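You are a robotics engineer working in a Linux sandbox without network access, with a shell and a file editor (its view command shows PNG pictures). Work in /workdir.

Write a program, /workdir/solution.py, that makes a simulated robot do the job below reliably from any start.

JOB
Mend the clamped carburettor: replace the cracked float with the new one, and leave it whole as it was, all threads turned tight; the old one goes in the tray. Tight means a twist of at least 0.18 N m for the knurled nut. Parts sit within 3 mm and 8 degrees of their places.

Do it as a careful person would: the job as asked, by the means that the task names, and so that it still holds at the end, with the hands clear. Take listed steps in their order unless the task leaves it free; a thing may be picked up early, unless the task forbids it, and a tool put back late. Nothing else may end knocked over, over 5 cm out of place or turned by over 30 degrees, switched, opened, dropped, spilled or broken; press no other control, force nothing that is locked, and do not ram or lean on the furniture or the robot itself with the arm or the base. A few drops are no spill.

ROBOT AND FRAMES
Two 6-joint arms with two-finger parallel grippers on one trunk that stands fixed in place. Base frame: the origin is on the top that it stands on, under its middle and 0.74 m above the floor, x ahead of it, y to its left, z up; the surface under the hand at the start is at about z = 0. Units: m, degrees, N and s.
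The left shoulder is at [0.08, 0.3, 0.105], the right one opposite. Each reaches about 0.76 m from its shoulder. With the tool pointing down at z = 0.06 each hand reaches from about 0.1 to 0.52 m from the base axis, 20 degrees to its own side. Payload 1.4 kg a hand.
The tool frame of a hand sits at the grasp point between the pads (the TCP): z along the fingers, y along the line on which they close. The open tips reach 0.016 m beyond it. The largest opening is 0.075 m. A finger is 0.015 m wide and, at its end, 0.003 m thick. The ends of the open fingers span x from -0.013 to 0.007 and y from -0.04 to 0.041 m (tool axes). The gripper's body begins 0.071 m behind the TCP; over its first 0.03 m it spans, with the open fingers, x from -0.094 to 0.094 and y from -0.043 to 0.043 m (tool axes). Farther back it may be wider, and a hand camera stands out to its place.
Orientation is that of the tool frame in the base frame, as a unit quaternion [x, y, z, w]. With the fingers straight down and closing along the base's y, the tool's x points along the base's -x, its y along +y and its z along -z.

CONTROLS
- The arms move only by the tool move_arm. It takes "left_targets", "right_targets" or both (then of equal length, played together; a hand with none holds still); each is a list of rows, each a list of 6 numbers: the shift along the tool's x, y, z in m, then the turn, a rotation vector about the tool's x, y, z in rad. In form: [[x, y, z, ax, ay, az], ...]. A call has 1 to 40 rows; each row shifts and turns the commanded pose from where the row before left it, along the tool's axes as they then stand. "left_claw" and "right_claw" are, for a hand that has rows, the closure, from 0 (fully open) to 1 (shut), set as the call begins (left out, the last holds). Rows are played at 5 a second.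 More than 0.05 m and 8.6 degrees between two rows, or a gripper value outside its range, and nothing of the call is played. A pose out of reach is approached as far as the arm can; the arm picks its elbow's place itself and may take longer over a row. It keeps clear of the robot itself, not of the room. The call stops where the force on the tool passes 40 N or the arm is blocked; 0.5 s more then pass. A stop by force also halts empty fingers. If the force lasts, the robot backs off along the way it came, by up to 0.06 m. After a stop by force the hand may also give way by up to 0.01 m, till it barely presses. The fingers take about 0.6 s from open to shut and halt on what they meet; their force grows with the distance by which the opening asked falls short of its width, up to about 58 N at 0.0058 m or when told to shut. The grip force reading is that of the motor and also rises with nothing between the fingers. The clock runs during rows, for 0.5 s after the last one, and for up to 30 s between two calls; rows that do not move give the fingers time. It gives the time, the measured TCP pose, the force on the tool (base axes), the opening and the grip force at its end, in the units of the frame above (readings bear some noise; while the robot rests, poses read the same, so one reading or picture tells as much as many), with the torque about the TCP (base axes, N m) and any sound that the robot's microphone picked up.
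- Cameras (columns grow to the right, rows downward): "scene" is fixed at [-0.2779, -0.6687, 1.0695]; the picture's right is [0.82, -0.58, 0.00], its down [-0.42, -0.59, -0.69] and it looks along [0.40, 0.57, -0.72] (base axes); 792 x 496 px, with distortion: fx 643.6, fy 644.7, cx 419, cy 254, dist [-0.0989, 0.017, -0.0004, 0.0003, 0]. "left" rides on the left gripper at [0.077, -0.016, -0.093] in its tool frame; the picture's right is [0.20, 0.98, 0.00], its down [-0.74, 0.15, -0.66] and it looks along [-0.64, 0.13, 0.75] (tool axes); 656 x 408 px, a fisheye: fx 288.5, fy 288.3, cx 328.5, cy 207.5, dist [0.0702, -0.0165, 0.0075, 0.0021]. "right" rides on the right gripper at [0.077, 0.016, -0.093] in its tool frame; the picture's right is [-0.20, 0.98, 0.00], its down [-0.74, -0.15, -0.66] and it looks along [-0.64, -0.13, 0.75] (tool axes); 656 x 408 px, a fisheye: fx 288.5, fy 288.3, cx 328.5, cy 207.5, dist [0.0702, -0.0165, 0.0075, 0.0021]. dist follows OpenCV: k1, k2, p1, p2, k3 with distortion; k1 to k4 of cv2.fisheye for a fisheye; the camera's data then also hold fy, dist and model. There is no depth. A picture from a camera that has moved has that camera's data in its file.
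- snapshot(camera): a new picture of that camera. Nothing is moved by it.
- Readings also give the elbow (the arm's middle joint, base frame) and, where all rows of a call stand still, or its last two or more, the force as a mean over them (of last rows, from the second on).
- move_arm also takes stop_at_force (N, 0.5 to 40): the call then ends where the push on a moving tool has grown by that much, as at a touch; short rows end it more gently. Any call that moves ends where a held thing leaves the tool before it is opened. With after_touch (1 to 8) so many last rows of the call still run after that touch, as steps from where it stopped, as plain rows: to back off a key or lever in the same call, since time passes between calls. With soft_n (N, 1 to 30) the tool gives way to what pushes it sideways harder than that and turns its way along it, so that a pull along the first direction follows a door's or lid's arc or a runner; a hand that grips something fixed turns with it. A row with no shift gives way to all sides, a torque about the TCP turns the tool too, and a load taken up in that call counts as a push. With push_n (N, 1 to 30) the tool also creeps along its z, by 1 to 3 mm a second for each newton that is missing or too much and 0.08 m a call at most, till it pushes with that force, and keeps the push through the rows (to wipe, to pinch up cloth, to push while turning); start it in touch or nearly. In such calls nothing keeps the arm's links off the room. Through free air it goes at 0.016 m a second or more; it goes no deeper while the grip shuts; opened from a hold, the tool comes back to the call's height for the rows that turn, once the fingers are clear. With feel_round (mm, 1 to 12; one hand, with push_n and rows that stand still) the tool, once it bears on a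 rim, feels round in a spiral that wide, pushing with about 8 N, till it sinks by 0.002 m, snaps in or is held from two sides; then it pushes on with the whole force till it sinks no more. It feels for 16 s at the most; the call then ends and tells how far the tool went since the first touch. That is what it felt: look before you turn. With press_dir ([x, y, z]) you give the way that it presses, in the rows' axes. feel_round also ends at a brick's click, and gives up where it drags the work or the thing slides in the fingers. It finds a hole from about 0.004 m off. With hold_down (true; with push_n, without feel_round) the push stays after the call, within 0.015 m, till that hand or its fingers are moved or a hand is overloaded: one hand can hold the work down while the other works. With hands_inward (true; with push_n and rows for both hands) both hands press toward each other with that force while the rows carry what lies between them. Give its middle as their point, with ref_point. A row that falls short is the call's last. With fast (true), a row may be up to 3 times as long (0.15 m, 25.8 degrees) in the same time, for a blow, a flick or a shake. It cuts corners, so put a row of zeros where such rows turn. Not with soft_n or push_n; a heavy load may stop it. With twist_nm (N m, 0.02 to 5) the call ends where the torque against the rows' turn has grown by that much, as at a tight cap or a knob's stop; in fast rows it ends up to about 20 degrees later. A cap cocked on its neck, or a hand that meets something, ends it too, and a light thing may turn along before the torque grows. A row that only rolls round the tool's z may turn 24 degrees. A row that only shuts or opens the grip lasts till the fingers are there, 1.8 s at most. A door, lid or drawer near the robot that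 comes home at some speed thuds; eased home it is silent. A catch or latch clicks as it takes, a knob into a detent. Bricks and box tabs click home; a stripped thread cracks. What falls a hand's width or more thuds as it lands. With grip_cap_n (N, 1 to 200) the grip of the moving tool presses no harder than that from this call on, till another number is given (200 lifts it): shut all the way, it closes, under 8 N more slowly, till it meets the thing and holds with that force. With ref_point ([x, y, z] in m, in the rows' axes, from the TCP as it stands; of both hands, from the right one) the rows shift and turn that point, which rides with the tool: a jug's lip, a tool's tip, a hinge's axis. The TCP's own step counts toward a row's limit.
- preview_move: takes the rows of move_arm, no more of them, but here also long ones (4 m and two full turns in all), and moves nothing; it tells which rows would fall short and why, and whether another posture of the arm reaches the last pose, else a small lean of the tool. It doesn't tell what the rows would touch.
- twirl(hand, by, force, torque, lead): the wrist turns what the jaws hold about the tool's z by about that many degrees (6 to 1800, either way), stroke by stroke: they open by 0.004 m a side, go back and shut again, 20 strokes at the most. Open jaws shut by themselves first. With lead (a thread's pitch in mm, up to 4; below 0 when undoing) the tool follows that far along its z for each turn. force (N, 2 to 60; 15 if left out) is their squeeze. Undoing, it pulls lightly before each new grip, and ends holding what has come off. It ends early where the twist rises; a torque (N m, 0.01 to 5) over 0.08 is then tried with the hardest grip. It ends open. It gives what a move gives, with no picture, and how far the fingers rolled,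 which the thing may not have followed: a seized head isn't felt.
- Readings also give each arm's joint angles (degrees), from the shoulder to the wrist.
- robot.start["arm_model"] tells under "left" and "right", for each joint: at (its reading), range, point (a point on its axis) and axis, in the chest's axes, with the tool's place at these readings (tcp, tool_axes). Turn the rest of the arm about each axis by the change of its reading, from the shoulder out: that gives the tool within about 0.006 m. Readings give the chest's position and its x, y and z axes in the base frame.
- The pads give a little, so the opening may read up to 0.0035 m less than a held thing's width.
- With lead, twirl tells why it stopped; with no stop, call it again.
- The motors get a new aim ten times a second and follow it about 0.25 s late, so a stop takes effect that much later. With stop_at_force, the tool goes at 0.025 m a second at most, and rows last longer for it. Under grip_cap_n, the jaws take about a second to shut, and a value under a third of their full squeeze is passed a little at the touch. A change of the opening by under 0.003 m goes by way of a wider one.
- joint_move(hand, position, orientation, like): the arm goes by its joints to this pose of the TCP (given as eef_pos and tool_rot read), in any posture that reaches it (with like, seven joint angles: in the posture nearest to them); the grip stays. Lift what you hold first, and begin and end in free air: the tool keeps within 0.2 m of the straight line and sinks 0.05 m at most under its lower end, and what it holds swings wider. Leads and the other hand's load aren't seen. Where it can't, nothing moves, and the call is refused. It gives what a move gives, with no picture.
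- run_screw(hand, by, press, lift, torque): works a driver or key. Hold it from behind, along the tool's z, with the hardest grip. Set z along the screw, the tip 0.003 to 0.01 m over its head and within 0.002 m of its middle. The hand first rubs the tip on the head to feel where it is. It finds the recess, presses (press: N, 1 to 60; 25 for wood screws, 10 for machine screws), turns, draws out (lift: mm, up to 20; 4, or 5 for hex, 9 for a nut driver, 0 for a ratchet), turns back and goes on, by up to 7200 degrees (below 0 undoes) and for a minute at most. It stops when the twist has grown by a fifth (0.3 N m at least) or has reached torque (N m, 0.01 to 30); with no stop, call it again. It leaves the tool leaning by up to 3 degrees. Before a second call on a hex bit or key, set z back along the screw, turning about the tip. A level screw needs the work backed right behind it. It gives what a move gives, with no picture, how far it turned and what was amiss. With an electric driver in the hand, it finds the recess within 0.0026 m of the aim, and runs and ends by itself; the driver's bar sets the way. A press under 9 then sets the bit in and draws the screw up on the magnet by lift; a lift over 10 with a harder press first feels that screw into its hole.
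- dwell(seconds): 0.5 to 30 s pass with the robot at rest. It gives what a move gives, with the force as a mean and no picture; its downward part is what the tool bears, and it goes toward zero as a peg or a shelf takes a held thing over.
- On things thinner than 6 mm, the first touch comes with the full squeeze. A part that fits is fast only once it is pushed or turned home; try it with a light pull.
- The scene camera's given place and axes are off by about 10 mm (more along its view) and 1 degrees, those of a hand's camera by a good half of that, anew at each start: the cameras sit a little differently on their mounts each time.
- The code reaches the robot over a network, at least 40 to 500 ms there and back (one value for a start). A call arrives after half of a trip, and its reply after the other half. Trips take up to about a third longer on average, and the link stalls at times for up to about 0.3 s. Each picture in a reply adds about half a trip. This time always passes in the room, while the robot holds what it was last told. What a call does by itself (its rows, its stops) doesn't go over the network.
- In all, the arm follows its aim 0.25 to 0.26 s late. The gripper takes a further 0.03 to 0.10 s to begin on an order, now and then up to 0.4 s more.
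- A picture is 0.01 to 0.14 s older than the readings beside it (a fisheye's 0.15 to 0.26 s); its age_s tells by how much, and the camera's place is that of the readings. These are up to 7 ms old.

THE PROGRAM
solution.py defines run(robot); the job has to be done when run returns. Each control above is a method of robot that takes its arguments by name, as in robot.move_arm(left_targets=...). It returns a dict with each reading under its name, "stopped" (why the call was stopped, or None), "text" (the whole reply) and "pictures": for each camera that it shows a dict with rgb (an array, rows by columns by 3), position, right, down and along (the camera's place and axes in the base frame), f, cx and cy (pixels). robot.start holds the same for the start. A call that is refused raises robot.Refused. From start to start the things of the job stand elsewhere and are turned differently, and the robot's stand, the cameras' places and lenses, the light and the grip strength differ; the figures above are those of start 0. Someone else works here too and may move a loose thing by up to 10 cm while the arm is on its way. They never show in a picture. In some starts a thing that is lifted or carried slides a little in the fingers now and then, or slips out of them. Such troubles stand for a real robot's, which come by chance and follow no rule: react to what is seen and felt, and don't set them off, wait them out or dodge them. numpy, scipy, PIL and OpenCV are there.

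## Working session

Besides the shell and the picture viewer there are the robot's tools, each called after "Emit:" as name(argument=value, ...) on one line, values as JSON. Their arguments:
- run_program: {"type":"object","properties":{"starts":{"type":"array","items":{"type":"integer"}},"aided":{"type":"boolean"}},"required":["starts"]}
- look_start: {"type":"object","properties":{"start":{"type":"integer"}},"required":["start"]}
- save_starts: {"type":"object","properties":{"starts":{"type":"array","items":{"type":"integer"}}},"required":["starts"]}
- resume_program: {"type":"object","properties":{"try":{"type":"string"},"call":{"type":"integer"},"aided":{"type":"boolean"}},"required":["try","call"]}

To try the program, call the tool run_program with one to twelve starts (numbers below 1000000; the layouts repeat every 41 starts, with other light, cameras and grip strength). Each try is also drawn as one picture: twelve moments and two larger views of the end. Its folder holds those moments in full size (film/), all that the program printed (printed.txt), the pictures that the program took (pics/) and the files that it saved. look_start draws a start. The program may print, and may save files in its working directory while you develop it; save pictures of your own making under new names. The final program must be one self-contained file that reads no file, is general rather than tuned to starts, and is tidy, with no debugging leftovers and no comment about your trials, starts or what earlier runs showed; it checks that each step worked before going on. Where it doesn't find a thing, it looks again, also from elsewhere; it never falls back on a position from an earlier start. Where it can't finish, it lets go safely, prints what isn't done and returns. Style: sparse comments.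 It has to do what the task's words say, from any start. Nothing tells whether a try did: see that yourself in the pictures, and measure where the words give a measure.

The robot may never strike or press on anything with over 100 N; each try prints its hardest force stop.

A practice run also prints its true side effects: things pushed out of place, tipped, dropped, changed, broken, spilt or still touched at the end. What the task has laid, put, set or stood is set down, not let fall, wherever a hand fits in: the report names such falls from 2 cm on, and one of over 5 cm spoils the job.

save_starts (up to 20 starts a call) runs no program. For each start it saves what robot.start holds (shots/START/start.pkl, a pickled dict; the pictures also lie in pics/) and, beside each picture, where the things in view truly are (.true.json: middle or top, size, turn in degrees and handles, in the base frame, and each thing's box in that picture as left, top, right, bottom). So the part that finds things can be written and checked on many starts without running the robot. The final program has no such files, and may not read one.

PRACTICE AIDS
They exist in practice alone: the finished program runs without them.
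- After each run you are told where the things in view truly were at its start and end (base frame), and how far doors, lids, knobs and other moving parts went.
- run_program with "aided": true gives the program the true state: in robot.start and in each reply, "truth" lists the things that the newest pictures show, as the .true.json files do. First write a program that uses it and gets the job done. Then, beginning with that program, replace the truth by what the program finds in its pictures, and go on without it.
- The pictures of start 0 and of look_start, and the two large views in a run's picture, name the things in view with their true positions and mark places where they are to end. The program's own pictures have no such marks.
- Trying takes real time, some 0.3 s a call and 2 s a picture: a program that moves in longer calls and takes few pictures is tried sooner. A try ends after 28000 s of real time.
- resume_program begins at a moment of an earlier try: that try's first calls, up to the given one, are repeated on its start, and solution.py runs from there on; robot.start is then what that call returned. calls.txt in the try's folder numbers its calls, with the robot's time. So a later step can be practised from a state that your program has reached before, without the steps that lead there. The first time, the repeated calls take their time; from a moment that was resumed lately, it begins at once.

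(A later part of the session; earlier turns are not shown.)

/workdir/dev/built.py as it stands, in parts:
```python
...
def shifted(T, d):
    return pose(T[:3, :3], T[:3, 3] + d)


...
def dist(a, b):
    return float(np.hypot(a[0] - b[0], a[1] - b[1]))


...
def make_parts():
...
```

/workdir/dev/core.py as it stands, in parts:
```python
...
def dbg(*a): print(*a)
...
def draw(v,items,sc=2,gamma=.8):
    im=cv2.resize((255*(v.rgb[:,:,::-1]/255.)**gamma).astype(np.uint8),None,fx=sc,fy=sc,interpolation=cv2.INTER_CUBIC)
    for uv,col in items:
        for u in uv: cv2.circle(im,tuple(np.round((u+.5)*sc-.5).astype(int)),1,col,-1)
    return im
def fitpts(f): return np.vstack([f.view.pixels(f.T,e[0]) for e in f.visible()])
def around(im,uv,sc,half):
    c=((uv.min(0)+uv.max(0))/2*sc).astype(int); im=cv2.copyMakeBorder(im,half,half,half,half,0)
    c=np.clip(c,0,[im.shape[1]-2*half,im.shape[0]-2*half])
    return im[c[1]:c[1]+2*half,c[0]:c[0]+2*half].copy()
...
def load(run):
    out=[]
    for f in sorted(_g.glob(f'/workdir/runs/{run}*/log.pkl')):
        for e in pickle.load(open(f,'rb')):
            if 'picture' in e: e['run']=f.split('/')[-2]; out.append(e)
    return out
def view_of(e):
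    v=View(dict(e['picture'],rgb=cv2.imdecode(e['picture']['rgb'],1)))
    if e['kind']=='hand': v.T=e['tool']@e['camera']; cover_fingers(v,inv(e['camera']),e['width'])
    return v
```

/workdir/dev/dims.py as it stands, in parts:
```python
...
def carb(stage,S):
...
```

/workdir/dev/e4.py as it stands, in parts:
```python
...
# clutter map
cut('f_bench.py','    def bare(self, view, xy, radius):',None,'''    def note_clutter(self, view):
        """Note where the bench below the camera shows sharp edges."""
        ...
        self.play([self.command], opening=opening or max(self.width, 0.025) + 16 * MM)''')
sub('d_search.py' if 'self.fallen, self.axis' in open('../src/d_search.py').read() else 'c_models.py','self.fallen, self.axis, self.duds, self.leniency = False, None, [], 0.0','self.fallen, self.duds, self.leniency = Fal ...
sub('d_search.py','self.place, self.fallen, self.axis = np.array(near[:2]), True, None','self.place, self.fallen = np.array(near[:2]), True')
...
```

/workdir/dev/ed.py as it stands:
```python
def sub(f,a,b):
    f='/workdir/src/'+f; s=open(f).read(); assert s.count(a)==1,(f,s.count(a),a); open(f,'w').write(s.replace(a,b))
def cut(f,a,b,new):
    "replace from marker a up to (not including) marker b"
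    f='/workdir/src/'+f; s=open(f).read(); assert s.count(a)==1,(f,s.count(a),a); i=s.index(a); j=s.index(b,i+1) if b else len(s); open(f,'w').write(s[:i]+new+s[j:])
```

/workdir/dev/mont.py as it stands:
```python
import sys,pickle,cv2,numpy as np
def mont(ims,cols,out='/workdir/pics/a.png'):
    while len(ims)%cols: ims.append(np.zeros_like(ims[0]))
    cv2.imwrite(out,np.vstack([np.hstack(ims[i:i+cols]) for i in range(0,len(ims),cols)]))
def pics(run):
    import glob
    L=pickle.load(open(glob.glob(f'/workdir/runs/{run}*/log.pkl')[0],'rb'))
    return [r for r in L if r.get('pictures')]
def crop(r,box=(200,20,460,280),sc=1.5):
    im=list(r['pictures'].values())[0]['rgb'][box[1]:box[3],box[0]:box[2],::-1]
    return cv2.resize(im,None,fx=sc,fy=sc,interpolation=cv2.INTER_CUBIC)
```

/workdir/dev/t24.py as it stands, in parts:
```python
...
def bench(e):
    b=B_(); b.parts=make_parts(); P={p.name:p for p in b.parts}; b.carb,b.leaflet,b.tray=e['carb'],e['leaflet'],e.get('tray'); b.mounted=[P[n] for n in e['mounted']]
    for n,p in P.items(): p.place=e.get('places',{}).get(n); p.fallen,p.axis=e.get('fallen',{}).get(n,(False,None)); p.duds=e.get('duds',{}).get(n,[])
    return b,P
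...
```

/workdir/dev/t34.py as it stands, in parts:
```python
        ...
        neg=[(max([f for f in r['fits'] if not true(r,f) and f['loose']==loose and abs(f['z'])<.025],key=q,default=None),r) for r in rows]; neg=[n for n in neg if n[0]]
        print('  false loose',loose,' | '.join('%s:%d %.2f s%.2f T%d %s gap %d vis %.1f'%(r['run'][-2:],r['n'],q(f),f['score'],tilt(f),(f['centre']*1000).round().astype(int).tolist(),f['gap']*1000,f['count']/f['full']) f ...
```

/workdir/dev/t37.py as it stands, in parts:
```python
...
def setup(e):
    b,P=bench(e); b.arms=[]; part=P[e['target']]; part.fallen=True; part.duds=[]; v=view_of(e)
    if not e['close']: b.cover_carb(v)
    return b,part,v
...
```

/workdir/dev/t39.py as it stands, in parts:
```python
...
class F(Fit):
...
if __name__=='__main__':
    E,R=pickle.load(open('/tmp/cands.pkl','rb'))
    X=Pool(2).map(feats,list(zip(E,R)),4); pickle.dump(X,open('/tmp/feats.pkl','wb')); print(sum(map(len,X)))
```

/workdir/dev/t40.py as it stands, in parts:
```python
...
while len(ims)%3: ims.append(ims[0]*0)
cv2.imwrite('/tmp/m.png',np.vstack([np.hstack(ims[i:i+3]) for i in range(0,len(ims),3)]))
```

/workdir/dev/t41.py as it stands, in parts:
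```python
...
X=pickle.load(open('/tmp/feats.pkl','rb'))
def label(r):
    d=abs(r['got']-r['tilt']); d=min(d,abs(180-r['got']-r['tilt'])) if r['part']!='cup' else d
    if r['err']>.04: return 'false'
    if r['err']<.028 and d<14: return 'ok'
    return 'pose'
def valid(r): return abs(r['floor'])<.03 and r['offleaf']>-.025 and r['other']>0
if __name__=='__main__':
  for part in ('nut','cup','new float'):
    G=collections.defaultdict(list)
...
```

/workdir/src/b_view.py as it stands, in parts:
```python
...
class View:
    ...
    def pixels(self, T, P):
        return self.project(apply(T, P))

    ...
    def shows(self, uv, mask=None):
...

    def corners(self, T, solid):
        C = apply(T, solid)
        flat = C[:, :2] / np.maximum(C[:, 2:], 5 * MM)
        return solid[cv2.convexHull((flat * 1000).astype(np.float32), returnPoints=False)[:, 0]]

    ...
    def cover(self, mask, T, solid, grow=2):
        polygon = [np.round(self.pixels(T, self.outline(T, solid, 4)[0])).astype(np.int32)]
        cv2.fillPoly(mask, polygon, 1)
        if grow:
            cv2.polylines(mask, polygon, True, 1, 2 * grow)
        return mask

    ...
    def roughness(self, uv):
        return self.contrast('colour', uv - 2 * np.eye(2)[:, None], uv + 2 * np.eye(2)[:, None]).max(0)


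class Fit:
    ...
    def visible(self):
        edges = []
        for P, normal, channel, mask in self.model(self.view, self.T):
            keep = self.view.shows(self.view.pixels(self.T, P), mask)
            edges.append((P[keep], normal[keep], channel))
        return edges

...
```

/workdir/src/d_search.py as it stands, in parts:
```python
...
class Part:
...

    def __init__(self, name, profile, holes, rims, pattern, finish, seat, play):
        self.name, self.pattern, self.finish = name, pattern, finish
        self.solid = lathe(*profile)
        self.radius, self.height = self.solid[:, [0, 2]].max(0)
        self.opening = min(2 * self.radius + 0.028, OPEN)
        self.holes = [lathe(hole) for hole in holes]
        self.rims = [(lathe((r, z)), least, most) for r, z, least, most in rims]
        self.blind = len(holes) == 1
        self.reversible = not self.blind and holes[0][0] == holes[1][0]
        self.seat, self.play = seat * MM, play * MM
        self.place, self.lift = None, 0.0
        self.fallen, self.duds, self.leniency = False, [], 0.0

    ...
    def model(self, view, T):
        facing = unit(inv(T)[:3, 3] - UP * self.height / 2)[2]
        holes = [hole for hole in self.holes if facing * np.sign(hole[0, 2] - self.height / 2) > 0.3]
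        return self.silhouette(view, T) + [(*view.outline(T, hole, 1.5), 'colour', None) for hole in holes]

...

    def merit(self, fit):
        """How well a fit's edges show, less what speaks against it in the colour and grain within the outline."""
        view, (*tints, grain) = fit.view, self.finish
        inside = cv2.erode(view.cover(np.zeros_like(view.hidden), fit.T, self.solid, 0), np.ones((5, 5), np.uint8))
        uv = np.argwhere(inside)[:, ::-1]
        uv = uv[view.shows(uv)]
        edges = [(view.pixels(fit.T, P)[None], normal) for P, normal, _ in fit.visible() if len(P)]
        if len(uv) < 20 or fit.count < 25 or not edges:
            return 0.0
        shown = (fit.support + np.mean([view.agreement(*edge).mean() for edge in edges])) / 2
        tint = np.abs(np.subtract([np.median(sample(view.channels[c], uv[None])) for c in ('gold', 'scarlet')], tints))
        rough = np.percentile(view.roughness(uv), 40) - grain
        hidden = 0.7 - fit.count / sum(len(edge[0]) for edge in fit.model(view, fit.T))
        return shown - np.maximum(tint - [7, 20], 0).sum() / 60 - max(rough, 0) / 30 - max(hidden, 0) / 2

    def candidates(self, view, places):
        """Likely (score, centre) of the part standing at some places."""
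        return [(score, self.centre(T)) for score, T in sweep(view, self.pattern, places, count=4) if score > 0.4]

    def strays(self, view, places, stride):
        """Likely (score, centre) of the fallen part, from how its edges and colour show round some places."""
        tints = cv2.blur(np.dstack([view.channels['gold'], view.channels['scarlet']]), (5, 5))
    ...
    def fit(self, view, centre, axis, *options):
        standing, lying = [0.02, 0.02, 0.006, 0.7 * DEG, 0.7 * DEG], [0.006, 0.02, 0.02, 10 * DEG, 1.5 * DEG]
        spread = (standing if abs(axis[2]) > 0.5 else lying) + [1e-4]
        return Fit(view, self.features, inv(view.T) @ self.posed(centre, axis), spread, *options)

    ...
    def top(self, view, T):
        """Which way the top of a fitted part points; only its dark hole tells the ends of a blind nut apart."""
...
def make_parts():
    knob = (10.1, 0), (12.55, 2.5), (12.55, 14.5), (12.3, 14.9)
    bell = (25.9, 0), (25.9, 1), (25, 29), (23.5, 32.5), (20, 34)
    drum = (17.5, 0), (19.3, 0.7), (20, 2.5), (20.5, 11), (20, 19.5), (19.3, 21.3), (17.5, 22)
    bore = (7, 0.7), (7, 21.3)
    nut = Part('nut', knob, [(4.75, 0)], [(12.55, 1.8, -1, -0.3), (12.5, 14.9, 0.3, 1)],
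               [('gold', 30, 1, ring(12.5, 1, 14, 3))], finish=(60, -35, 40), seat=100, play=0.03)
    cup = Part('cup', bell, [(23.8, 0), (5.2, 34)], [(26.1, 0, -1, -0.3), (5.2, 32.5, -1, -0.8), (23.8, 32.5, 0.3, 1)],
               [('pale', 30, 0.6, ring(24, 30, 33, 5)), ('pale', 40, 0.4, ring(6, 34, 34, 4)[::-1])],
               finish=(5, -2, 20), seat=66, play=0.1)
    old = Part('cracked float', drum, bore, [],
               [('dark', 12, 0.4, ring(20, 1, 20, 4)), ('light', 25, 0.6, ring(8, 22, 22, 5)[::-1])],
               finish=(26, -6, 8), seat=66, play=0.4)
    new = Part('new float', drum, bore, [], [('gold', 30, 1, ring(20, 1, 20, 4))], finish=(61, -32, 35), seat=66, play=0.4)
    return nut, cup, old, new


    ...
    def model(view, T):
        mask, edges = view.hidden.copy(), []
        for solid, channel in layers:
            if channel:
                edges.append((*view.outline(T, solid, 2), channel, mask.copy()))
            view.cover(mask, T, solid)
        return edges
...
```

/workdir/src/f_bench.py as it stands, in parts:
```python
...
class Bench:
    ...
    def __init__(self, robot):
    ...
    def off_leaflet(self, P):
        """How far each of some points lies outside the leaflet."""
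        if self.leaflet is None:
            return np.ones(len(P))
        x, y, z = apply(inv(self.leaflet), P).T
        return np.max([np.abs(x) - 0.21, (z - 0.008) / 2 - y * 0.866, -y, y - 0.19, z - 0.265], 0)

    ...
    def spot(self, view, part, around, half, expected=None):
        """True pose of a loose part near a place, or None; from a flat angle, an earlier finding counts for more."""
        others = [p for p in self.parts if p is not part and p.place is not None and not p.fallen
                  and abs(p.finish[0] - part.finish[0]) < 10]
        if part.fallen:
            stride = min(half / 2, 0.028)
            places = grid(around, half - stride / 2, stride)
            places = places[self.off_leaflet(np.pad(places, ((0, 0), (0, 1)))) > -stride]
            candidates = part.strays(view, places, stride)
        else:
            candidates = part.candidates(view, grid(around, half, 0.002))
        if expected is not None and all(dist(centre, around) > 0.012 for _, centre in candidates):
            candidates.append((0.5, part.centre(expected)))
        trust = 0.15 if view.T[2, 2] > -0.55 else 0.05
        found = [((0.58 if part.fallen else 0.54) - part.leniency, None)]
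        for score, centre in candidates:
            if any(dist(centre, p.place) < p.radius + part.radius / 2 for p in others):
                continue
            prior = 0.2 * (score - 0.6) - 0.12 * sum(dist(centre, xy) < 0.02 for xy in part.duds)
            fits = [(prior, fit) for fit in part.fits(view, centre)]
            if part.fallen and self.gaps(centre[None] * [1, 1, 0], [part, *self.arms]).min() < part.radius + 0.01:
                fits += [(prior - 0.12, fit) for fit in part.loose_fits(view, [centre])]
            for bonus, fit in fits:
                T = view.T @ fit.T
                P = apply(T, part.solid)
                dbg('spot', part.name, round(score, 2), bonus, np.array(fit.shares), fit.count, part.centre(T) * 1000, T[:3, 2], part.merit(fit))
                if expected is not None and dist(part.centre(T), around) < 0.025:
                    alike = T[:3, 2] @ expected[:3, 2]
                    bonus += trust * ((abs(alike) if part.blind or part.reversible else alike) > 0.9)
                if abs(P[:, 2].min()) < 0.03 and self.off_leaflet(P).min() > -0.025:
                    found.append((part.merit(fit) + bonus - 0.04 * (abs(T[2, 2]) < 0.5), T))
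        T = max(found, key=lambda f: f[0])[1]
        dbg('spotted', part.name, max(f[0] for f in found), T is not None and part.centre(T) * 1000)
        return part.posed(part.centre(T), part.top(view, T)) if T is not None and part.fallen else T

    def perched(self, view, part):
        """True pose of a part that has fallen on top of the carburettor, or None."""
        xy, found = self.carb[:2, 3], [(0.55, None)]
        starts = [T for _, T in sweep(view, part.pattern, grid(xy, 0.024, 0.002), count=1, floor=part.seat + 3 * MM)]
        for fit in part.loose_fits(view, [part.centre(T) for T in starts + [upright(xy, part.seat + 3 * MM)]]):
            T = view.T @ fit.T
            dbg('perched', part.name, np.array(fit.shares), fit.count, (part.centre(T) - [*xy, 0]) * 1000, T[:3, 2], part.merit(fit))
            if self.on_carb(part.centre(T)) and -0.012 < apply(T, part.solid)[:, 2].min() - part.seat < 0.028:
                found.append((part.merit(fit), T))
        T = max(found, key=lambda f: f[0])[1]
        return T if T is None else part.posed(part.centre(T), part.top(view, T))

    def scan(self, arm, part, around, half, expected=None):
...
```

```bash
cd /workdir/dev; cat > t42.py <<'E'
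from core import *
from t41 import X,label,valid
from t39 import F
from t37 import setup
import sys
E,_=pickle.load(open('/tmp/cands.pkl','rb'))
def shine(r): return np.log((r['I'][4,2]+5)/(r['I'][0,2]+5))
def gallery(rows,f='/tmp/m.png',val=lambda r:r['merit']):
    ims=[]
    for r in rows:
        e=[e for e in E if e['run']==r['run'] and e['n']==r['n'] and e['target']==r['part']][0]; b,part,v=setup(e); uv=fitpts(F(v,part.features,r['T']))
        sc=float(np.clip(90/np.ptp(uv,axis=0).max(),1,4)); im=around(draw(v,[(uv[::2],(0,0,255))],sc),uv,sc,75)
        cv2.putText(im,'%.2f s%.2f'%(val(r),shine(r)),(2,12),0,.45,(255,255,0),1); cv2.putText(im,r['run'][:3]+r['run'][-3:]+':%d'%r['n'],(2,145),0,.4,(255,255,0),1); ims.append(im)
    cv2.imwrite(f,np.vstack([np.hstack((ims[i:i+10]+[ims[0]*0]*10)[:10]) for i in range(0,len(ims),10)]))
def tops(part,lab,n,val=lambda r:r['merit'],sign=-1):
    v=[max(c,key=val) for c in ([r for r in pic if r['part']==part and valid(r) and label(r)==lab] for pic in X) if c]
    return sorted(v,key=lambda r:sign*val(r))[:n]
if __name__=='__main__':
    gallery(tops('nut','false',20)+tops('new float','false',10)+tops('cup','false',20)+tops('cup','ok',10,sign=1)+tops('nut','ok',10,sign=1))
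E
python t42.py 2>/dev/null
```

```text
(no output)
```

View /tmp/m.png

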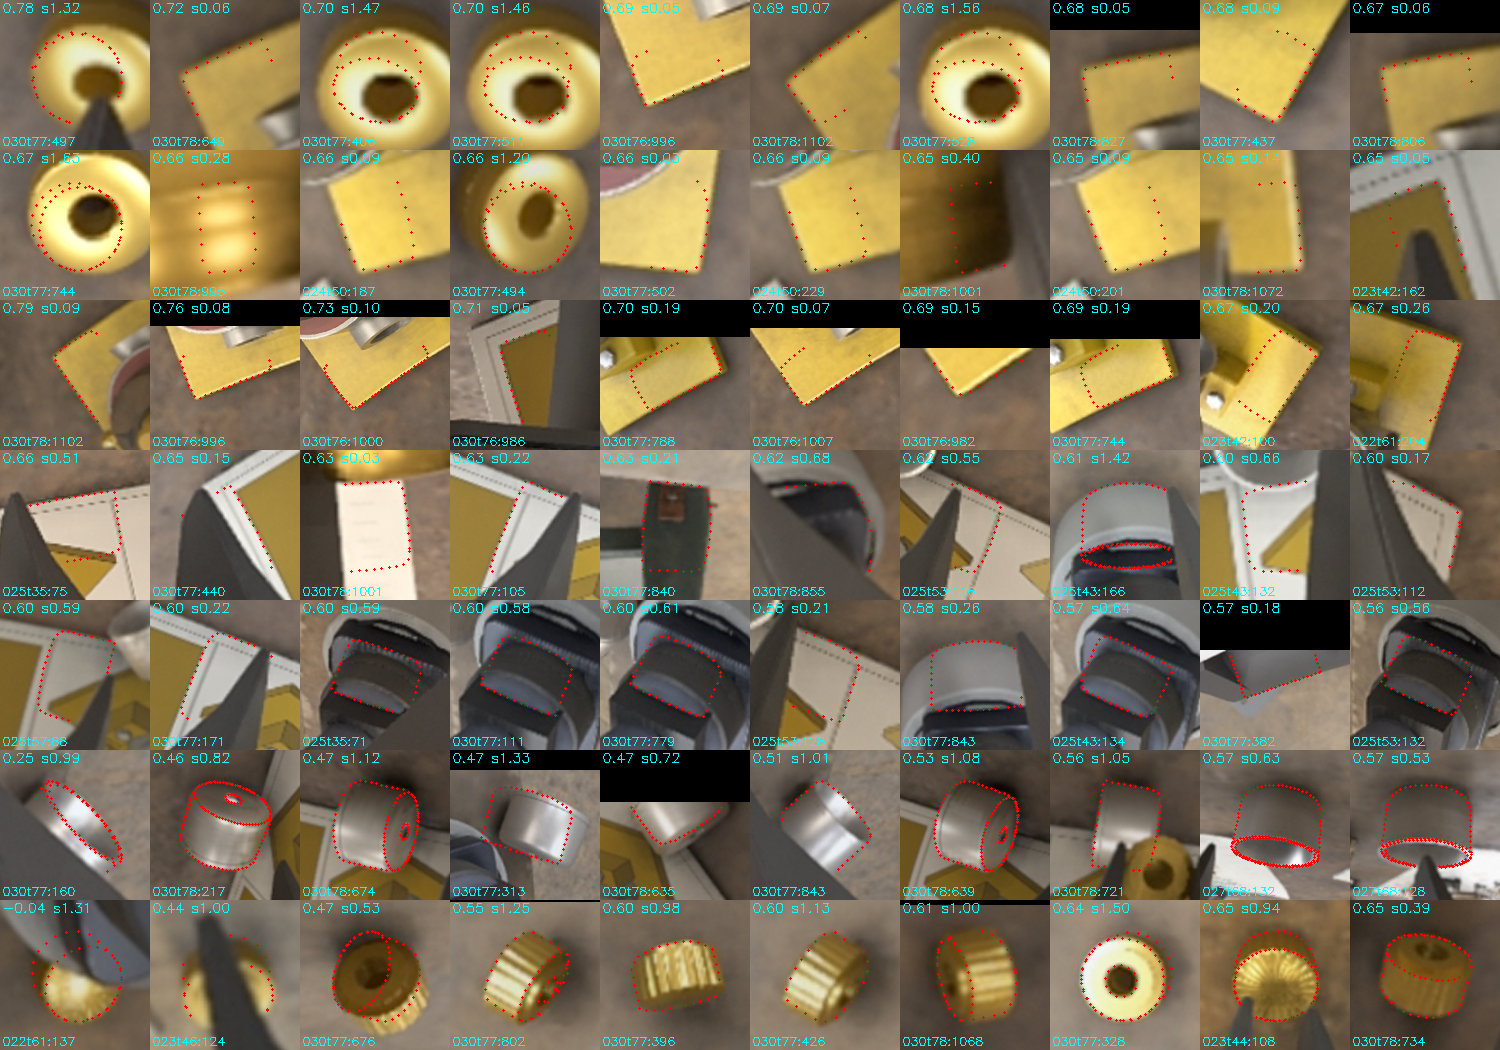

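```bash
cd /workdir/dev; cat > t43.py <<'E'
from core import *
from t41 import X,label,valid
from t42 import shine,gallery,tops
from scipy.optimize import minimize
FIN={p.name:p.finish for p in make_parts()}
def mast(r): return min(dist(r['pos'],xy)-rad for xy,rad in (((0,0),.054),((.08,.3),.05),((.08,-.3),.05),((-.05,0),.05)))
def fe(r):
    *t,g=FIN[r['part']]; tint=np.abs(r['I'][2,:2]-t); gold=r['part']!='cup'
    return dict(support=r['support'],ag=r['ag'],sil=r['sil'],ag0=r['ag0'],tint=np.maximum(tint-[7,20],0).sum()/60,rough=max(r['rough']-g,0)/30,hidden=max(.7-r['seen'],0),seen=min(r['seen'],1),
        flat=max(.5-shine(r),0),around=gold*max(r['O'][3,0]-35,0)/30,stain=max(abs(r['I'][4,0]-r['I'][0,0])-15,0)/30,score=r['score'],floor=max(abs(r['floor'])-.008,0)*50,lying=45<r['got']<135,loose=r['loose'],mast=mast(r)<.005,one=1)
def train(keys):
    rows=[]
    for pic in X:
        ok=[r for r in pic if valid(r) and label(r)=='ok']
        if ok:
            r=max(ok,key=lambda r:r['merit'])
            if r['merit']>.4: rows.append((r,1,6 if 45<r['tilt']<135 else 3))
        rows+=[(r,0,1) for r in pic if valid(r) and label(r)=='false']
    A=np.array([[fe(r)[k] for k in keys] for r,_,_ in rows],float); y=np.array([a[1] for a in rows]); w=np.array([a[2] for a in rows])
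    f=lambda x:(w*np.logaddexp(0,-(2*y-1)*(A@x))).sum()+.02*(x[:-1]**2).sum()
    x=minimize(f,np.zeros(len(keys))).x; return x,f(x)
def report(val,thr,name=''):
    out=[]
    for part in ('nut','cup','new float'):
        ok=np.array([val(r) for r in tops(part,'ok',999,val)]); fa=np.array([val(r) for r in tops(part,'false',999,val)])
        wrong=0
        for pic in X:
            c=[r for r in pic if r['part']==part and valid(r)]
            if c and any(label(r)=='ok' for r in c):
                r=max(c,key=val); wrong+=val(r)>thr and label(r)!='ok'
        print(name,part,'ok',len(ok),np.percentile(ok,[2,5,10,25,50]),'missed',(ok<thr).sum(),'| false',len(fa),fa[:5],'taken',(fa>thr).sum(),'outranked',wrong)
if __name__=='__main__':
    old=lambda r:r['merit']+.2*(r['score']-.6)-.04*(45<r['got']<135)-.12*r['loose']
    report(old,.58,'old')
    for keys in (list(fe(X[0][0])),['support','ag','tint','rough','seen','flat','around','score','floor','lying','loose','mast','one']):
        x,l=train(keys); print(round(l),{k:round(float(v/(x[0]+x[1])),2) for k,v in zip(keys,x)},x[0]+x[1])
        val=lambda r:sum(fe(r)[k]*v for k,v in zip(keys,x))/(x[0]+x[1])
        report(val,0,'new')
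E
python t43.py 2>/dev/null
```

```text
old nut ok 120 [0.44 0.54 0.61 0.68 0.79] missed 8 | false 143 [0.67 0.65 0.64 0.63 0.63] taken 15 outranked 0
old cup ok 103 [0.38 0.43 0.56 0.64 0.7 ] missed 14 | false 247 [0.56 0.56 0.54 0.54 0.54] taken 0 outranked 0
old new float ok 47 [0.6  0.63 0.68 0.75 0.81] missed 1 | false 28 [0.68 0.65 0.63 0.61 0.6 ] taken 7 outranked 0
122 {'support': 0.6, 'ag': 0.4, 'sil': 0.37, 'ag0': 0.18, 'tint': -1.15, 'rough': 0.05, 'hidden': 0.06, 'seen': 0.44, 'flat': -1.11, 'around': -0.53, 'stain': -0.09, 'score': 0.27, 'floor': -0.3, 'lying': -0.01, 'loose': -0.08, 'mast': -0.11, 'one': -1.31} 17.707875684561387
new nut ok 120 [0.11 0.16 0.25 0.38 0.5 ] missed 1 | false 143 [ 0.07  0.06 -0.04 -0.13 -0.15] taken 2 outranked 0
new cup ok 103 [0.01 0.04 0.17 0.35 0.44] missed 2 | false 247 [0.09 0.08 0.03 0.02 0.  ] taken 5 outranked 3
new new float ok 47 [0.24 0.29 0.31 0.4  0.48] missed 0 | false 28 [-0.08 -0.15 -0.17 -0.2  -0.2 ] taken 0 outranked 0
143 {'support': 0.66, 'ag': 0.34, 'tint': -0.69, 'rough': 0.08, 'seen': 0.28, 'flat': -0.64, 'around': -0.38, 'score': 0.22, 'floor': -0.2, 'lying': 0.01, 'loose': -0.05, 'mast': -0.05, 'one': -0.9} 27.431549321608983
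new nut ok 120 [0.08 0.1  0.15 0.25 0.33] missed 1 | false 143 [ 0.03  0.01 -0.05 -0.06 -0.08] taken 2 outranked 0
new cup ok 103 [-0.03  0.06  0.09  0.21  0.28] missed 4 | false 247 [0.05 0.03 0.02 0.01 0.  ] taken 5 outranked 1
new new float ok 47 [0.12 0.16 0.2  0.24 0.31] missed 0 | false 28 [-0.05 -0.08 -0.11 -0.14 -0.15] taken 0 outranked 0
```

```bash
cd /workdir/dev; cat > t44.py <<'E'
from t43 import *
for pic in X:
    for r in pic: r['f']=fe(r)
def mk(around=.2,flat=.7,seen=.25,floor=.15,lying=0,loose=.08,sup=.5,tint=1,mast=.1):
    def val(r):
        f=r['f']; return sup*f['support']+(1-sup)*f['ag']-tint*f['tint']-f['rough']-flat*f['flat']-around*f['around']-seen*(1-f['seen'])+.2*(f['score']-.6)-floor*f['floor']-lying*f['lying']-loose*f['loose']-mast*f['mast']
    return val
if __name__=='__main__':
  for kw in (dict(),dict(sup=.6),dict(around=.1),dict(floor=0),dict(mast=0),dict(lying=.02),dict(seen=.15)):
    print(kw); report(mk(**kw),.48)
  val=mk(sup=.6); gallery(tops('nut','false',10,val)+tops('cup','false',20,val)+tops('cup','ok',10,val,1)+tops('nut','ok',10,val,1),val=val)
E
python t44.py 2>/dev/null
```

```text
{}
 nut ok 120 [0.48 0.56 0.6  0.7  0.79] missed 3 | false 143 [0.53 0.52 0.49 0.46 0.46] taken 3 outranked 0
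 cup ok 103 [0.41 0.44 0.56 0.67 0.74] missed 6 | false 247 [0.5  0.48 0.48 0.48 0.46] taken 1 outranked 0
 new float ok 47 [0.63 0.66 0.67 0.75 0.79] missed 0 | false 28 [0.39 0.35 0.32 0.3  0.3 ] taken 0 outranked 0
{'sup': 0.6}
 nut ok 120 [0.5  0.59 0.63 0.71 0.81] missed 3 | false 143 [0.55 0.52 0.51 0.5  0.48] taken 5 outranked 1
 cup ok 103 [0.42 0.47 0.56 0.68 0.75] missed 6 | false 247 [0.53 0.5  0.49 0.49 0.48] taken 4 outranked 0
 new float ok 47 [0.62 0.67 0.68 0.73 0.8 ] missed 0 | false 28 [0.41 0.36 0.32 0.32 0.31] taken 0 outranked 0
{'around': 0.1}
 nut ok 120 [0.48 0.56 0.6  0.7  0.79] missed 3 | false 143 [0.6  0.59 0.52 0.5  0.49] taken 8 outranked 1
 cup ok 103 [0.41 0.44 0.56 0.67 0.74] missed 6 | false 247 [0.5  0.48 0.48 0.48 0.46] taken 1 outranked 0
 new float ok 47 [0.63 0.66 0.67 0.75 0.79] missed 0 | false 28 [0.39 0.35 0.34 0.32 0.32] taken 0 outranked 0
{'floor': 0}
 nut ok 120 [0.48 0.58 0.62 0.71 0.79] missed 3 | false 143 [0.55 0.53 0.52 0.51 0.49] taken 5 outranked 0
 cup ok 103 [0.41 0.44 0.56 0.67 0.74] missed 6 | false 247 [0.51 0.51 0.48 0.48 0.46] taken 2 outranked 0
 new float ok 47 [0.63 0.66 0.67 0.75 0.79] missed 0 | false 28 [0.39 0.37 0.34 0.33 0.32] taken 0 outranked 1
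{'mast': 0}
 nut ok 120 [0.48 0.56 0.6  0.7  0.79] missed 3 | false 143 [0.53 0.52 0.49 0.46 0.46] taken 3 outranked 0
 cup ok 103 [0.41 0.44 0.56 0.67 0.74] missed 6 | false 247 [0.53 0.5  0.48 0.48 0.48] taken 2 outranked 0
 new float ok 47 [0.63 0.66 0.67 0.75 0.79] missed 0 | false 28 [0.39 0.35 0.32 0.3  0.3 ] taken 0 outranked 0
{'lying': 0.02}
 nut ok 120 [0.46 0.54 0.59 0.68 0.79] missed 3 | false 143 [0.52 0.51 0.47 0.44 0.44] taken 2 outranked 0
 cup ok 103 [0.39 0.42 0.54 0.66 0.72] missed 9 | false 247 [0.48 0.46 0.46 0.46 0.46] taken 1 outranked 0
 new float ok 47 [0.61 0.64 0.67 0.75 0.79] missed 0 | false 28 [0.37 0.33 0.3  0.28 0.28] taken 0 outranked 0
{'seen': 0.15}
 nut ok 120 [0.48 0.56 0.61 0.7  0.79] missed 3 | false 143 [0.54 0.53 0.5  0.49 0.46] taken 4 outranked 0
 cup ok 103 [0.42 0.47 0.56 0.68 0.74] missed 6 | false 247 [0.54 0.52 0.51 0.5  0.49] taken 6 outranked 0
 new float ok 47 [0.63 0.66 0.67 0.75 0.8 ] missed 0 | false 28 [0.43 0.4  0.36 0.34 0.34] taken 0 outranked 0
```

View /tmp/m.png

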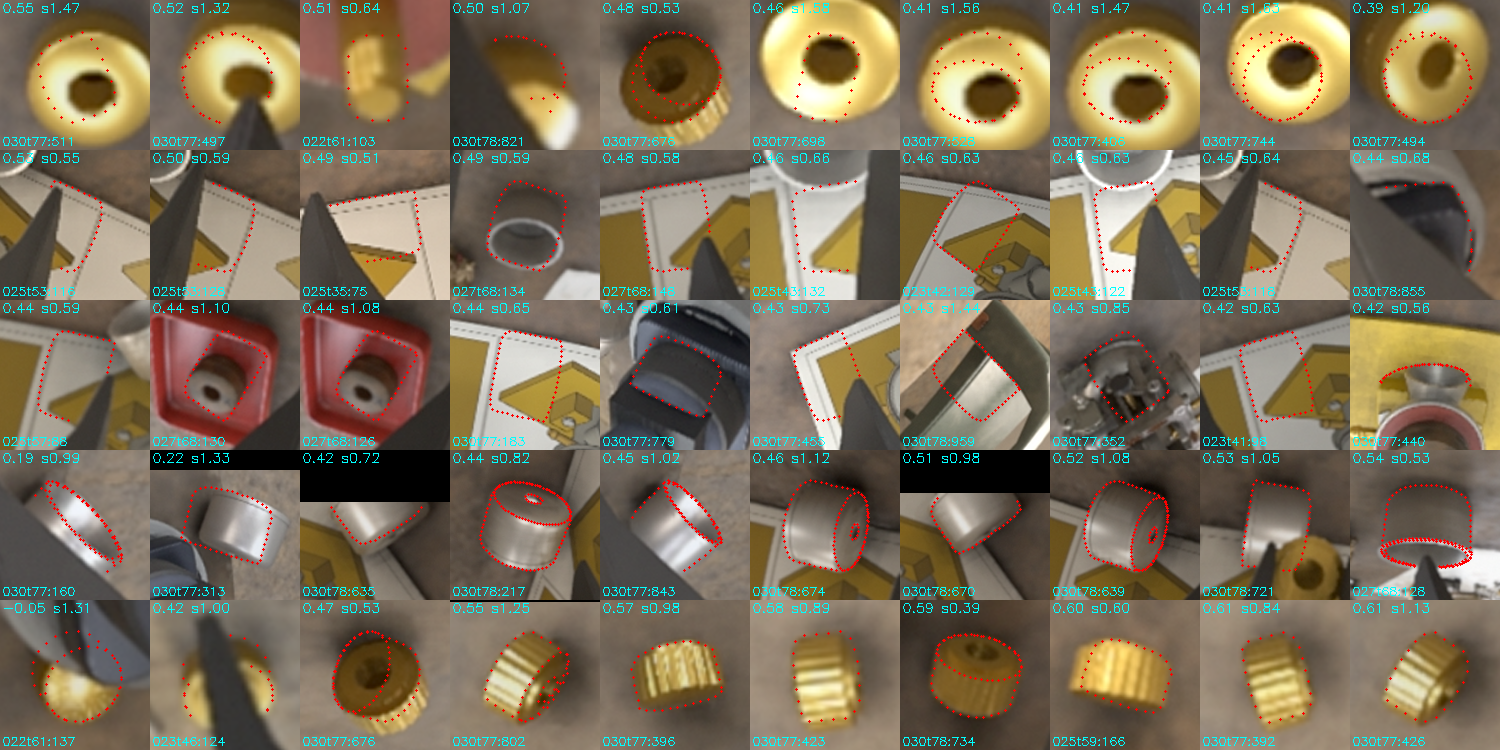

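```bash
cd /workdir/dev; python - <<'E'
from ed import *
cut('d_search.py','    def merit(self, fit):','    def candidates','''    def merit(self, fit):
        """How well a fit's edges show, less what speaks against it in the colour, grain and shine of what it outlines."""
        view, (*tints, grain, shine) = fit.view, self.finish
        area = view.cover(np.zeros_like(view.hidden), fit.T, self.solid, 0)
        inner, near, far = (morph(area, np.ones((n, n), np.uint8))
                            for morph, n in ((cv2.erode, 5), (cv2.dilate, 5), (cv2.dilate, 13)))
        inside, around = view.points(inner), view.points(far > near)
        edges = [(view.pixels(fit.T, P)[None], normal) for P, normal, _ in fit.visible() if len(P)]
        if min(len(inside), len(around)) < 20 or fit.count < 25 or not edges:
            return 0.0
        agreement = [view.agreement(*edge).mean() for edge in edges]
        shown = 0.35 * (fit.support + np.mean(agreement)) + 0.15 * (fit.shares[0] + agreement[0])
        tint = np.abs(np.subtract([view.level(channel, inside) for channel in ('gold', 'scarlet')], tints))
        dull, bright = view.level('light', inside, (10, 90)) + 5
        faults = [*(tint - [7, 20]) / 60, (np.percentile(view.roughness(inside), 40) - grain) / 30,
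                  0.7 * (shine - np.log(bright / dull)), (view.level('gold', around, 75) - 35) / 150 * (tints[0] > 35),
                  0.25 * (1 - fit.count / sum(len(edge[0]) for edge in fit.model(view, fit.T)))]
        dbg('merit', shown, np.array(faults))
        return shown - np.maximum(faults, 0).sum()

''')
sub('b_view.py','    def corners(self, T, solid):','''    def points(self, mask):
        uv = np.argwhere(mask)[:, ::-1]
        return uv[self.shows(uv)]

    def level(self, channel, uv, percent=50):
        return np.percentile(self.channels[channel][uv[:, 1], uv[:, 0]], percent)

    def corners(self, T, solid):''')
sub('d_search.py','finish=(60, -35, 40)','finish=(60, -35, 40, 0.5)')
sub('d_search.py','finish=(5, -2, 20)','finish=(6, -2, 20, 0.5)')
sub('d_search.py','finish=(26, -6, 8)','finish=(26, -6, 8, 0)')
sub('d_search.py','finish=(61, -32, 35)','finish=(61, -32, 35, 0.5)')
sub('f_bench.py','''        trust = 0.15 if view.T[2, 2] > -0.55 else 0.05
        found = [((0.58 if part.fallen else 0.54) - part.leniency, None)]''','''        found = [(0.53 - part.leniency, None)]''')
sub('f_bench.py','- 0.12 * sum(dist(centre, xy) < 0.02','- 0.08 * sum(dist(centre, xy) < 0.02')
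sub('f_bench.py','(prior - 0.12, fit)','(prior - 0.1, fit)')
sub('f_bench.py','bonus += trust * (','bonus += 0.12 * (')
sub('f_bench.py','''                if abs(P[:, 2].min()) < 0.03 and self.off_leaflet(P).min() > -0.025:
                    found.append((part.merit(fit) + bonus - 0.04 * (abs(T[2, 2]) < 0.5), T))''','''                if abs(P[:, 2].min()) < 0.03 and self.off_leaflet(P).min() > -0.025:
                    found.append((part.merit(fit) + bonus - 6 * max(abs(P[:, 2].min()) - 0.01, 0), T))''')
sub('f_bench.py','; from a flat angle, an earlier finding counts for more.','; a fit that bears out an earlier finding counts for more.')
sub('f_bench.py','xy, found = self.carb[:2, 3], [(0.55, None)]','xy, found = self.carb[:2, 3], [(0.45, None)]')
E
sed -i "s/p.fallen,p.axis=e.get('fallen',{}).get(n,(False,None))/p.fallen=e.get('fallen',{}).get(n,(False,None))[0]/" t24.py
export OMP_NUM_THREADS=1; time python t29.py perched 2>&1 | tail -30; time python t29.py plain 026 027 2>&1 | tail -20
```

```text
perched 20
Counter({'ok': 16, 'FALSE': 2, 'pose': 1, 'miss': 1}) ok values [0.61 0.61 0.66 0.68] time [1.09 3.02]
pose 023_start43:58 nut T20 got 34 vis 1.00  val 0.70 1s
miss 023_start43:89 nut T20 got 0 vis 0.88 close val 0.53 3s
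FALSE 024_start51:79 cup T0 got 5 vis 1.00  val 0.78 2s
FALSE 024_start51:92 cup T13 got 13 vis 0.90  val 0.65 2s
plain 141
Counter({'ok': 138, 'miss': 3}) ok values [0.73 0.78 0.83 0.87] time [0.19 0.56]
miss 026_start10:107 cup T0 got 0 vis 1.00 close val 0.53 0s
miss 027_start64:86 cracked float T0 got 0 vis 1.00  val 0.53 0s
miss 027_start64:88 cracked float T0 got 0 vis 1.00 close val 0.53 0s
real	0m15.653s
user	0m25.858s
sys	0m1.014s

real	0m17.924s
user	0m29.397s
sys	0m3.552s
```

```bash
cd /workdir/dev; python - <<'E'
import pickle,numpy as np
np.set_printoptions(precision=2,suppress=True,linewidth=170)
for m in ('plain','perched'):
  R=pickle.load(open(f'/tmp/R_{m}.pkl','rb'))
  for r in R:
    if r['T'] is None or r['err']>.035:
        print(r['run'],r['n'],r['part'],r['c']*1000,r['T'] is not None and r['T'][:3,3]*1000)
        for a in [a for a in r['log'] if a[0] in('spot','merit')][:4]: print('    ',*a)
  for p in ('nut','cup','cracked float','new float'):
    M=[]
    for r in R:
        if r['part']==p and r['T'] is not None:
            L=[a for a in r['log'] if a[0]=='merit']; a=max(L,key=lambda a:a[1]-np.maximum(a[2],0).sum()); M.append(np.r_[r['val'],a[1],a[2]])
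    if M: print(m,p,len(M),'val min',np.min(M,0)[:2],'faults max',np.max(M,0)[2:])
E
grep -E '^\[(107) ' ../runs/026_start10/dbg.txt | cut -c1-200;  grep -E '^\[(8[2-9]) ' ../runs/027_start64/dbg.txt | grep -E 'spot|>>>|truth' | cut -c1-200
```

```text
026_start10 107 cup [255. 374.  17.] False
027_start64 86 cracked float [135.  21.  11.] False
     merit 0.09854155653767371 [ 0.01 -0.31 -0.12 -0.39 -0.    0.05]
     spot cracked float 0.64 0.00887996 [0.13 0.29] 101 [44.6  -7.69 -0.29] [-0. -0.  1.] 0.037546215677655564
     merit 0.09854155653767371 [ 0.01 -0.31 -0.12 -0.39 -0.    0.05]
     merit 0.11324112103358817 [-0.04 -0.28 -0.07 -0.77  0.    0.  ]
027_start64 88 cracked float [135.  21.  11.] False
     merit 0.5209317016661025 [-0.07 -0.32 -0.11 -0.48 -0.    0.  ]
     spot cracked float 0.54 -0.0112058995 [0.56 0.8 ] 171 [128.49  14.93  16.84] [0. 0. 1.] 0.5180415282556978
     merit 0.5209317016661025 [-0.07 -0.32 -0.11 -0.48 -0.    0.  ]
     merit 0.055414856535241704 [-0.04 -0.28 -0.13 -0.3  -0.    0.  ]
plain nut 38 val min [0.78 0.72] faults max [ 0.02 -0.18 -0.25  0.11 -0.04  0.  ]
plain cup 41 val min [0.73 0.65] faults max [ 0.   -0.27 -0.03 -0.11 -0.    0.  ]
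plain new float 59 val min [0.77 0.69] faults max [-0.   -0.22  0.11 -0.06 -0.06  0.01]
023_start43 89 nut [159.  17. 111.] False
     merit 0.21631340066170826 [-0.1  -0.3  -0.87 -0.11  0.18  0.  ]
     spot nut 0.41 -0.038854149701510424 [0.31 0.33] 206 [180.59  17.13   5.75] [0. 0. 1.] 0.031401309397350335
     merit 0.21631340066170826 [-0.1  -0.3  -0.87 -0.11  0.18  0.  ]
     merit 0.24605750829403983 [-0.11 -0.31 -0.89 -0.14  0.18  0.  ]
024_start51 79 cup [232.   7.  83.] [208.3   38.83  66.31]
     merit 0.7802928410918444 [-0.08 -0.32 -0.28 -0.3   0.    0.  ]
     merit 0.7802928410918444 [-0.08 -0.32 -0.28 -0.3   0.    0.  ]
     merit 0.7504865782653324 [-0.08 -0.32 -0.27 -0.29  0.   -0.  ]
     merit 0.7504865782653324 [-0.08 -0.32 -0.27 -0.29  0.   -0.  ]
024_start51 92 cup [231.   8.  91.] [205.03  33.99  75.98]
     merit 0.6509669666383142 [-0.06 -0.31 -0.22 -0.23  0.    0.  ]
     merit 0.6509669666383142 [-0.06 -0.31 -0.22 -0.23  0.    0.  ]
     merit 0.5661390873120603 [-0.06 -0.32 -0.22 -0.16 -0.    0.01]
     merit 0.5661390873120603 [-0.06 -0.32 -0.22 -0.16 -0.    0.01]
perched nut 5 val min [0.7  0.71] faults max [-0.07 -0.26 -0.71 -0.01 -0.14  0.08]
perched cup 6 val min [0.61 0.65] faults max [ 0.   -0.28 -0.22 -0.23  0.    0.09]
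perched cracked float 4 val min [0.61 0.61] faults max [-0.03 -0.27 -0.08 -0.35 -0.    0.  ]
perched new float 4 val min [0.65 0.65] faults max [-0.09 -0.27 -0.44 -0.34 -0.13  0.  ]
[107 245]   truth new[233, 8, 66] float[255, 374, 0] knurl[124, 121, 0] crack[186, -180, 4] tray[185, -180, 0]
[107 245] spotted cup 0.54 False
[107 245] >>> Trying again: the cup has been moved.
[84 222]   truth new[203, -31, 0] float[197, 422, 0] knurl[217, 301, 0] crack[135, 21, 0] tray[202, -196, 0]
[86 225]   truth new[203, -31, 0] float[197, 422, 0] knurl[217, 301, 0] crack[135, 21, 0] tray[202, -196, 0]
[86 225] spot cracked float 0.64 0.009 [0.13 0.29] 101 [44.6  -7.69 -0.29] [-0. -0.  1.] 0.086
[86 225] spot cracked float 0.62 0.004 [0.12 0.46] 119 [176.13 -31.79  -0.3 ] [0. 0. 1.] 0.144
[86 225] spot cracked float 0.6 -0.001 [0.56 0.88] 128 [127.37  10.54  21.4 ] [ 0. -0.  1.] 0.585
[86 225] spot cracked float 0.54 -0.013 [0.11 0.36] 112 [ 6.06 36.89 -0.9 ] [-0. -0.  1.] -0.288
[86 225] spotted cracked float 0.584 [127.37  10.54  21.4 ]
[88 228]   truth new[203, -31, 0] float[197, 422, 0] knurl[217, 301, 0] crack[135, 21, 0] tray[202, -196, 0]
[88 228] spot cracked float 0.54 -0.011 [0.56 0.8 ] 171 [128.49  14.93  16.84] [0. 0. 1.] 0.567
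[88 228] spot cracked float 0.46 -0.028 [0.06 0.15] 191 [107.1   -1.84  19.77] [-0.  0.  1.] 0.063
[88 228] spot cracked float 0.45 -0.031 [0.04 0.25] 184 [131.7  -13.53  13.94] [0. 0. 1.] 0.066
[88 228] spotted cracked float 0.555 [128.49  14.93  16.84]
```

```bash
cd /workdir/dev; cat > t45.py <<'E'
from core import *
import core,sys
from t24 import bench
from multiprocessing import Pool
# cracked float: value of the true fit and of the best false one
def job(a):
    e,fallen=a; b,P=bench(e); b.arms=[]; part=P['cracked float']; part.fallen=fallen; part.duds=[]; part.leniency=.5; v=view_of(e); log=[]; core.dbg=lambda *a: log.append(a)
    if e['load']: v.cover(v.hidden,inv(e['camera'])@e['grip'],P[e['load']].solid,3)
    class A: tool=shifted(e['tool'],UP*(.1-e['tool'][2,3])); look=lambda:v
    b.scan(A,part,e['tool'][:2,3],.15)
    t=[t for t in e['truth'] if t['name']=='cracked float']; c=t and np.array(t[0]['centre'])
    S=[(a[-1]+a[3]-6*max(abs(a[6][2]-11)/1000-.01,0),bool(t) and dist(a[6]/1000,c)<.04,a[6]) for a in log if a[0]=='spot' and abs(a[6][2]-11)<35]
    where='none' if not t or c[2]>.05 or dist(c,e['tool'][:3,3])>.13 else 'tray' if t[0]['foot_top_z'][0]>.002 else 'bench'
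    return e['run'],e['n'],fallen,where,max([s[0] for s in S if s[1]] or [0]),max([(s[0],s[2].tolist()) for s in S if not s[1]] or [(0,0)])
if __name__=='__main__':
    E=[]
    for r in ('019','020','021','022','023','024','025','026','027'):
        for e in load(r):
            if e['kind']!='hand' or not e['truth'] or e['carb'] is None or 'places' not in e: continue
            t=[t for t in e['truth'] if t['name']=='cracked float']
            if t and t[0]['centre'][2]<.013 and dist(t[0]['centre'],e['tool'][:3,3])<.13: E+=[(e,False),(e,True)]
            elif e['caller']=='scan' and e['tool'][2,3]>.12 and e['n']%5==0: E+=[(e,e['n']%2==0)]
            elif e['caller2']=='scrapped' and e['n']%3==0: E+=[(e,False)]
    print(len(E),flush=True); R=Pool(2).map(job,E,1)
    for f in (False,True):
        for w in ('bench','tray'): print(f,w,np.sort([r[4] for r in R if r[2]==f and r[3]==w]))
        print('false',[(r[0][:3]+r[0][-2:],r[1],round(r[5][0],2),np.round(r[5][1])) for r in sorted([r for r in R if r[2]==f],key=lambda r:-r[5][0])[:6]])
E
export OMP_NUM_THREADS=1; time python t45.py
```

```text
115
False bench [0.49 0.51 0.52 0.7  0.75 0.8 ]
False tray [0.79 0.84 0.85 0.85 0.85 0.86 0.87 0.89 0.89 0.9 ]
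false [('02559', 84, np.float64(0.33), array([ 330., -187.,    4.])), ('02767', 84, np.float64(0.28), array([ 291., -122.,   22.])), ('02345', 85, np.float64(0.24), array([ 270., -345.,   17.])), ('02345', 105, np.float64(0.24), array([309., 376.,  -0.])), ('02768', 155, np.float64(0.23), array([ 268., -354.,   10.])), ('02635', 84, np.float64(0.23), array([ 350., -185.,    6.]))]
True bench [0.48 0.49 0.49 0.63 0.72 0.76]
True tray []
false [('02345', 170, np.float64(0.56), array([102., 204.,  20.])), ('02553', 200, np.float64(0.42), array([301., 325.,  16.])), ('02653', 100, np.float64(0.41), array([352., 392.,   9.])), ('02553', 120, np.float64(0.4), array([300., 324.,  19.])), ('02261', 120, np.float64(0.38), array([378., 226.,  23.])), ('02553', 220, np.float64(0.38), array([365., 191.,  33.]))]
real	4m18.984s
user	8m21.781s
sys	0m2.234s
```

```bash
cd /workdir/dev; python - <<'E'
from ed import *
sub('d_search.py','def __init__(self, name, profile, holes, rims, pattern, finish, seat, play):\n        self.name, self.pattern, self.finish = name, pattern, finish','def __init__(self, name, profile, holes, rims, pattern, finish, seat, play, bar=0.53):\n        self.name, self.pattern, self.finish, self.bar = name, pattern, finish, bar')
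sub('d_search.py','finish=(26, -6, 8, 0), seat=66, play=0.4)','finish=(26, -6, 8, 0), seat=66, play=0.4, bar=0.43)')
sub('f_bench.py','found = [(0.53 - part.leniency, None)]','found = [(part.bar - part.leniency, None)]')
sub('f_bench.py','xy, found = self.carb[:2, 3], [(0.45, None)]','xy, found = self.carb[:2, 3], [(0.53, None)]')
E
cat > t46.py <<'E'
from core import *
import core
from t41 import X,label,valid
from t39 import F
from t37 import setup
# nut ends: darkness of the hole against truth
E,_=pickle.load(open('/tmp/cands.pkl','rb'))
for e,pic in zip(E,X):
    ok=[r for r in pic if r['part']=='nut' and valid(r) and label(r)=='ok']
    if not ok: continue
    r=max(ok,key=lambda r:r['merit']); b,part,v=setup(e); log=[]; core.dbg=lambda *a:log.append(a); ax=part.top(v,v.T@r['T'])
    if log and (45<r['tilt']<135 or (ax[2]>0)!=(r['tilt']<90) or abs(log[0][1]-.8)<.2): print(r['run'],r['n'],'T',r['tilt'],'close' if r['close'] else '','dark %.2f facing %.2f'%log[0][1:],ax,'merit %.2f'%r['merit'])
E
python t46.py
```

```text
023_start41 69 T 0  dark 0.98 facing 0.95 [0. 0. 1.] merit 0.85
023_start41 71 T 0 close dark 0.83 facing 0.87 [-0. -0.  1.] merit 0.74
023_start44 62 T 180 close dark 0.71 facing 0.87 [ 0.01  0.01 -1.  ] merit 0.70
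023_start44 79 T 90 close dark 1.02 facing 0.51 [-0.99  0.12  0.03] merit 0.66
023_start44 95 T 0 close dark 0.83 facing 0.87 [ 0.01 -0.02  1.  ] merit 0.67
023_start44 97 T 0 close dark 1.00 facing 0.88 [ 0.   -0.01  1.  ] merit 0.79
023_start44 108 T 0 close dark 0.87 facing 0.87 [ 0.   -0.02  1.  ] merit 0.65
023_start46 124 T 180  dark 0.98 facing 0.78 [-0.  0.  1.] merit 0.44
023_start46 147 T 90 close dark 0.75 facing 0.53 [ 1.   -0.05 -0.05] merit 0.76
023_start46 175 T 0 close dark 0.90 facing 0.87 [0.   0.01 1.  ] merit 0.80
023_start46 184 T 0 close dark 0.90 facing 0.87 [0. 0. 1.] merit 0.76
023_start46 191 T 0  dark 0.99 facing 0.95 [0. 0. 1.] merit 0.86
023_start46 193 T 0 close dark 0.92 facing 0.87 [-0.  0.  1.] merit 0.73
023_start46 218 T 0  dark 0.96 facing 0.95 [-0.  0.  1.] merit 0.86
023_start46 220 T 0 close dark 0.90 facing 0.87 [0.   0.01 1.  ] merit 0.74
023_start46 236 T 0  dark 0.97 facing 0.95 [0. 0. 1.] merit 0.87
023_start46 238 T 0 close dark 0.90 facing 0.86 [0. 0. 1.] merit 0.75
024_start50 189 T 90 close dark 0.70 facing 0.89 [ 0.96 -0.27 -0.01] merit 0.69
024_start50 217 T 90 close dark 1.17 facing 0.94 [-0.95  0.3   0.  ] merit 0.67
025_start59 152 T 180 close dark 0.81 facing 0.43 [0. 0. 1.] merit 0.69
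025_start59 174 T 90 close dark 1.06 facing 0.55 [0.1  0.99 0.04] merit 0.75
025_start59 188 T 90 close dark 1.07 facing 0.53 [-0.    1.    0.04] merit 0.75
025_start59 208 T 0 close dark 0.97 facing 0.87 [ 0.01 -0.01  1.  ] merit 0.86
027_start66 56 T 0  dark 0.97 facing 0.95 [0. 0. 1.] merit 0.87
027_start66 58 T 0 close dark 0.85 facing 0.86 [ 0. -0.  1.] merit 0.84
027_start66 144 T 0  dark 0.97 facing 0.93 [0. 0. 1.] merit 0.88
027_start66 146 T 0 close dark 0.86 facing 0.86 [ 0.01 -0.    1.  ] merit 0.86
030_start76 772 T 0 close dark 1.00 facing 0.88 [-0.   -0.01  1.  ] merit 0.83
030_start76 878 T 0 close dark 0.99 facing 0.88 [-0.  0.  1.] merit 0.79
030_start76 996 T 0  dark 0.97 facing 0.92 [0. 0. 1.] merit 0.85
030_start77 676 T 90 close dark 0.93 facing 0.63 [-0.06  1.    0.02] merit 0.47
030_start77 802 T 90  dark 1.10 facing 0.34 [ 0.46  0.89 -0.  ] merit 0.55
030_start78 162 T 0 close dark 0.99 facing 0.87 [ 0.01 -0.01  1.  ] merit 0.79
030_start78 649 T 0  dark 0.94 facing 0.87 [-0.  0.  1.] merit 0.85
030_start78 674 T 0 close dark 0.95 facing 0.85 [ 0.01 -0.01  1.  ] merit 0.76
030_start78 734 T 90 close dark 0.82 facing 0.53 [-0.03 -1.    0.02] merit 0.65
030_start78 1068 T 90  dark 0.87 facing 0.38 [-0.04 -1.    0.05] merit 0.61
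030_start78 1106 T 90  dark 0.53 facing 0.68 [0.06 1.   0.01] merit 0.78
```

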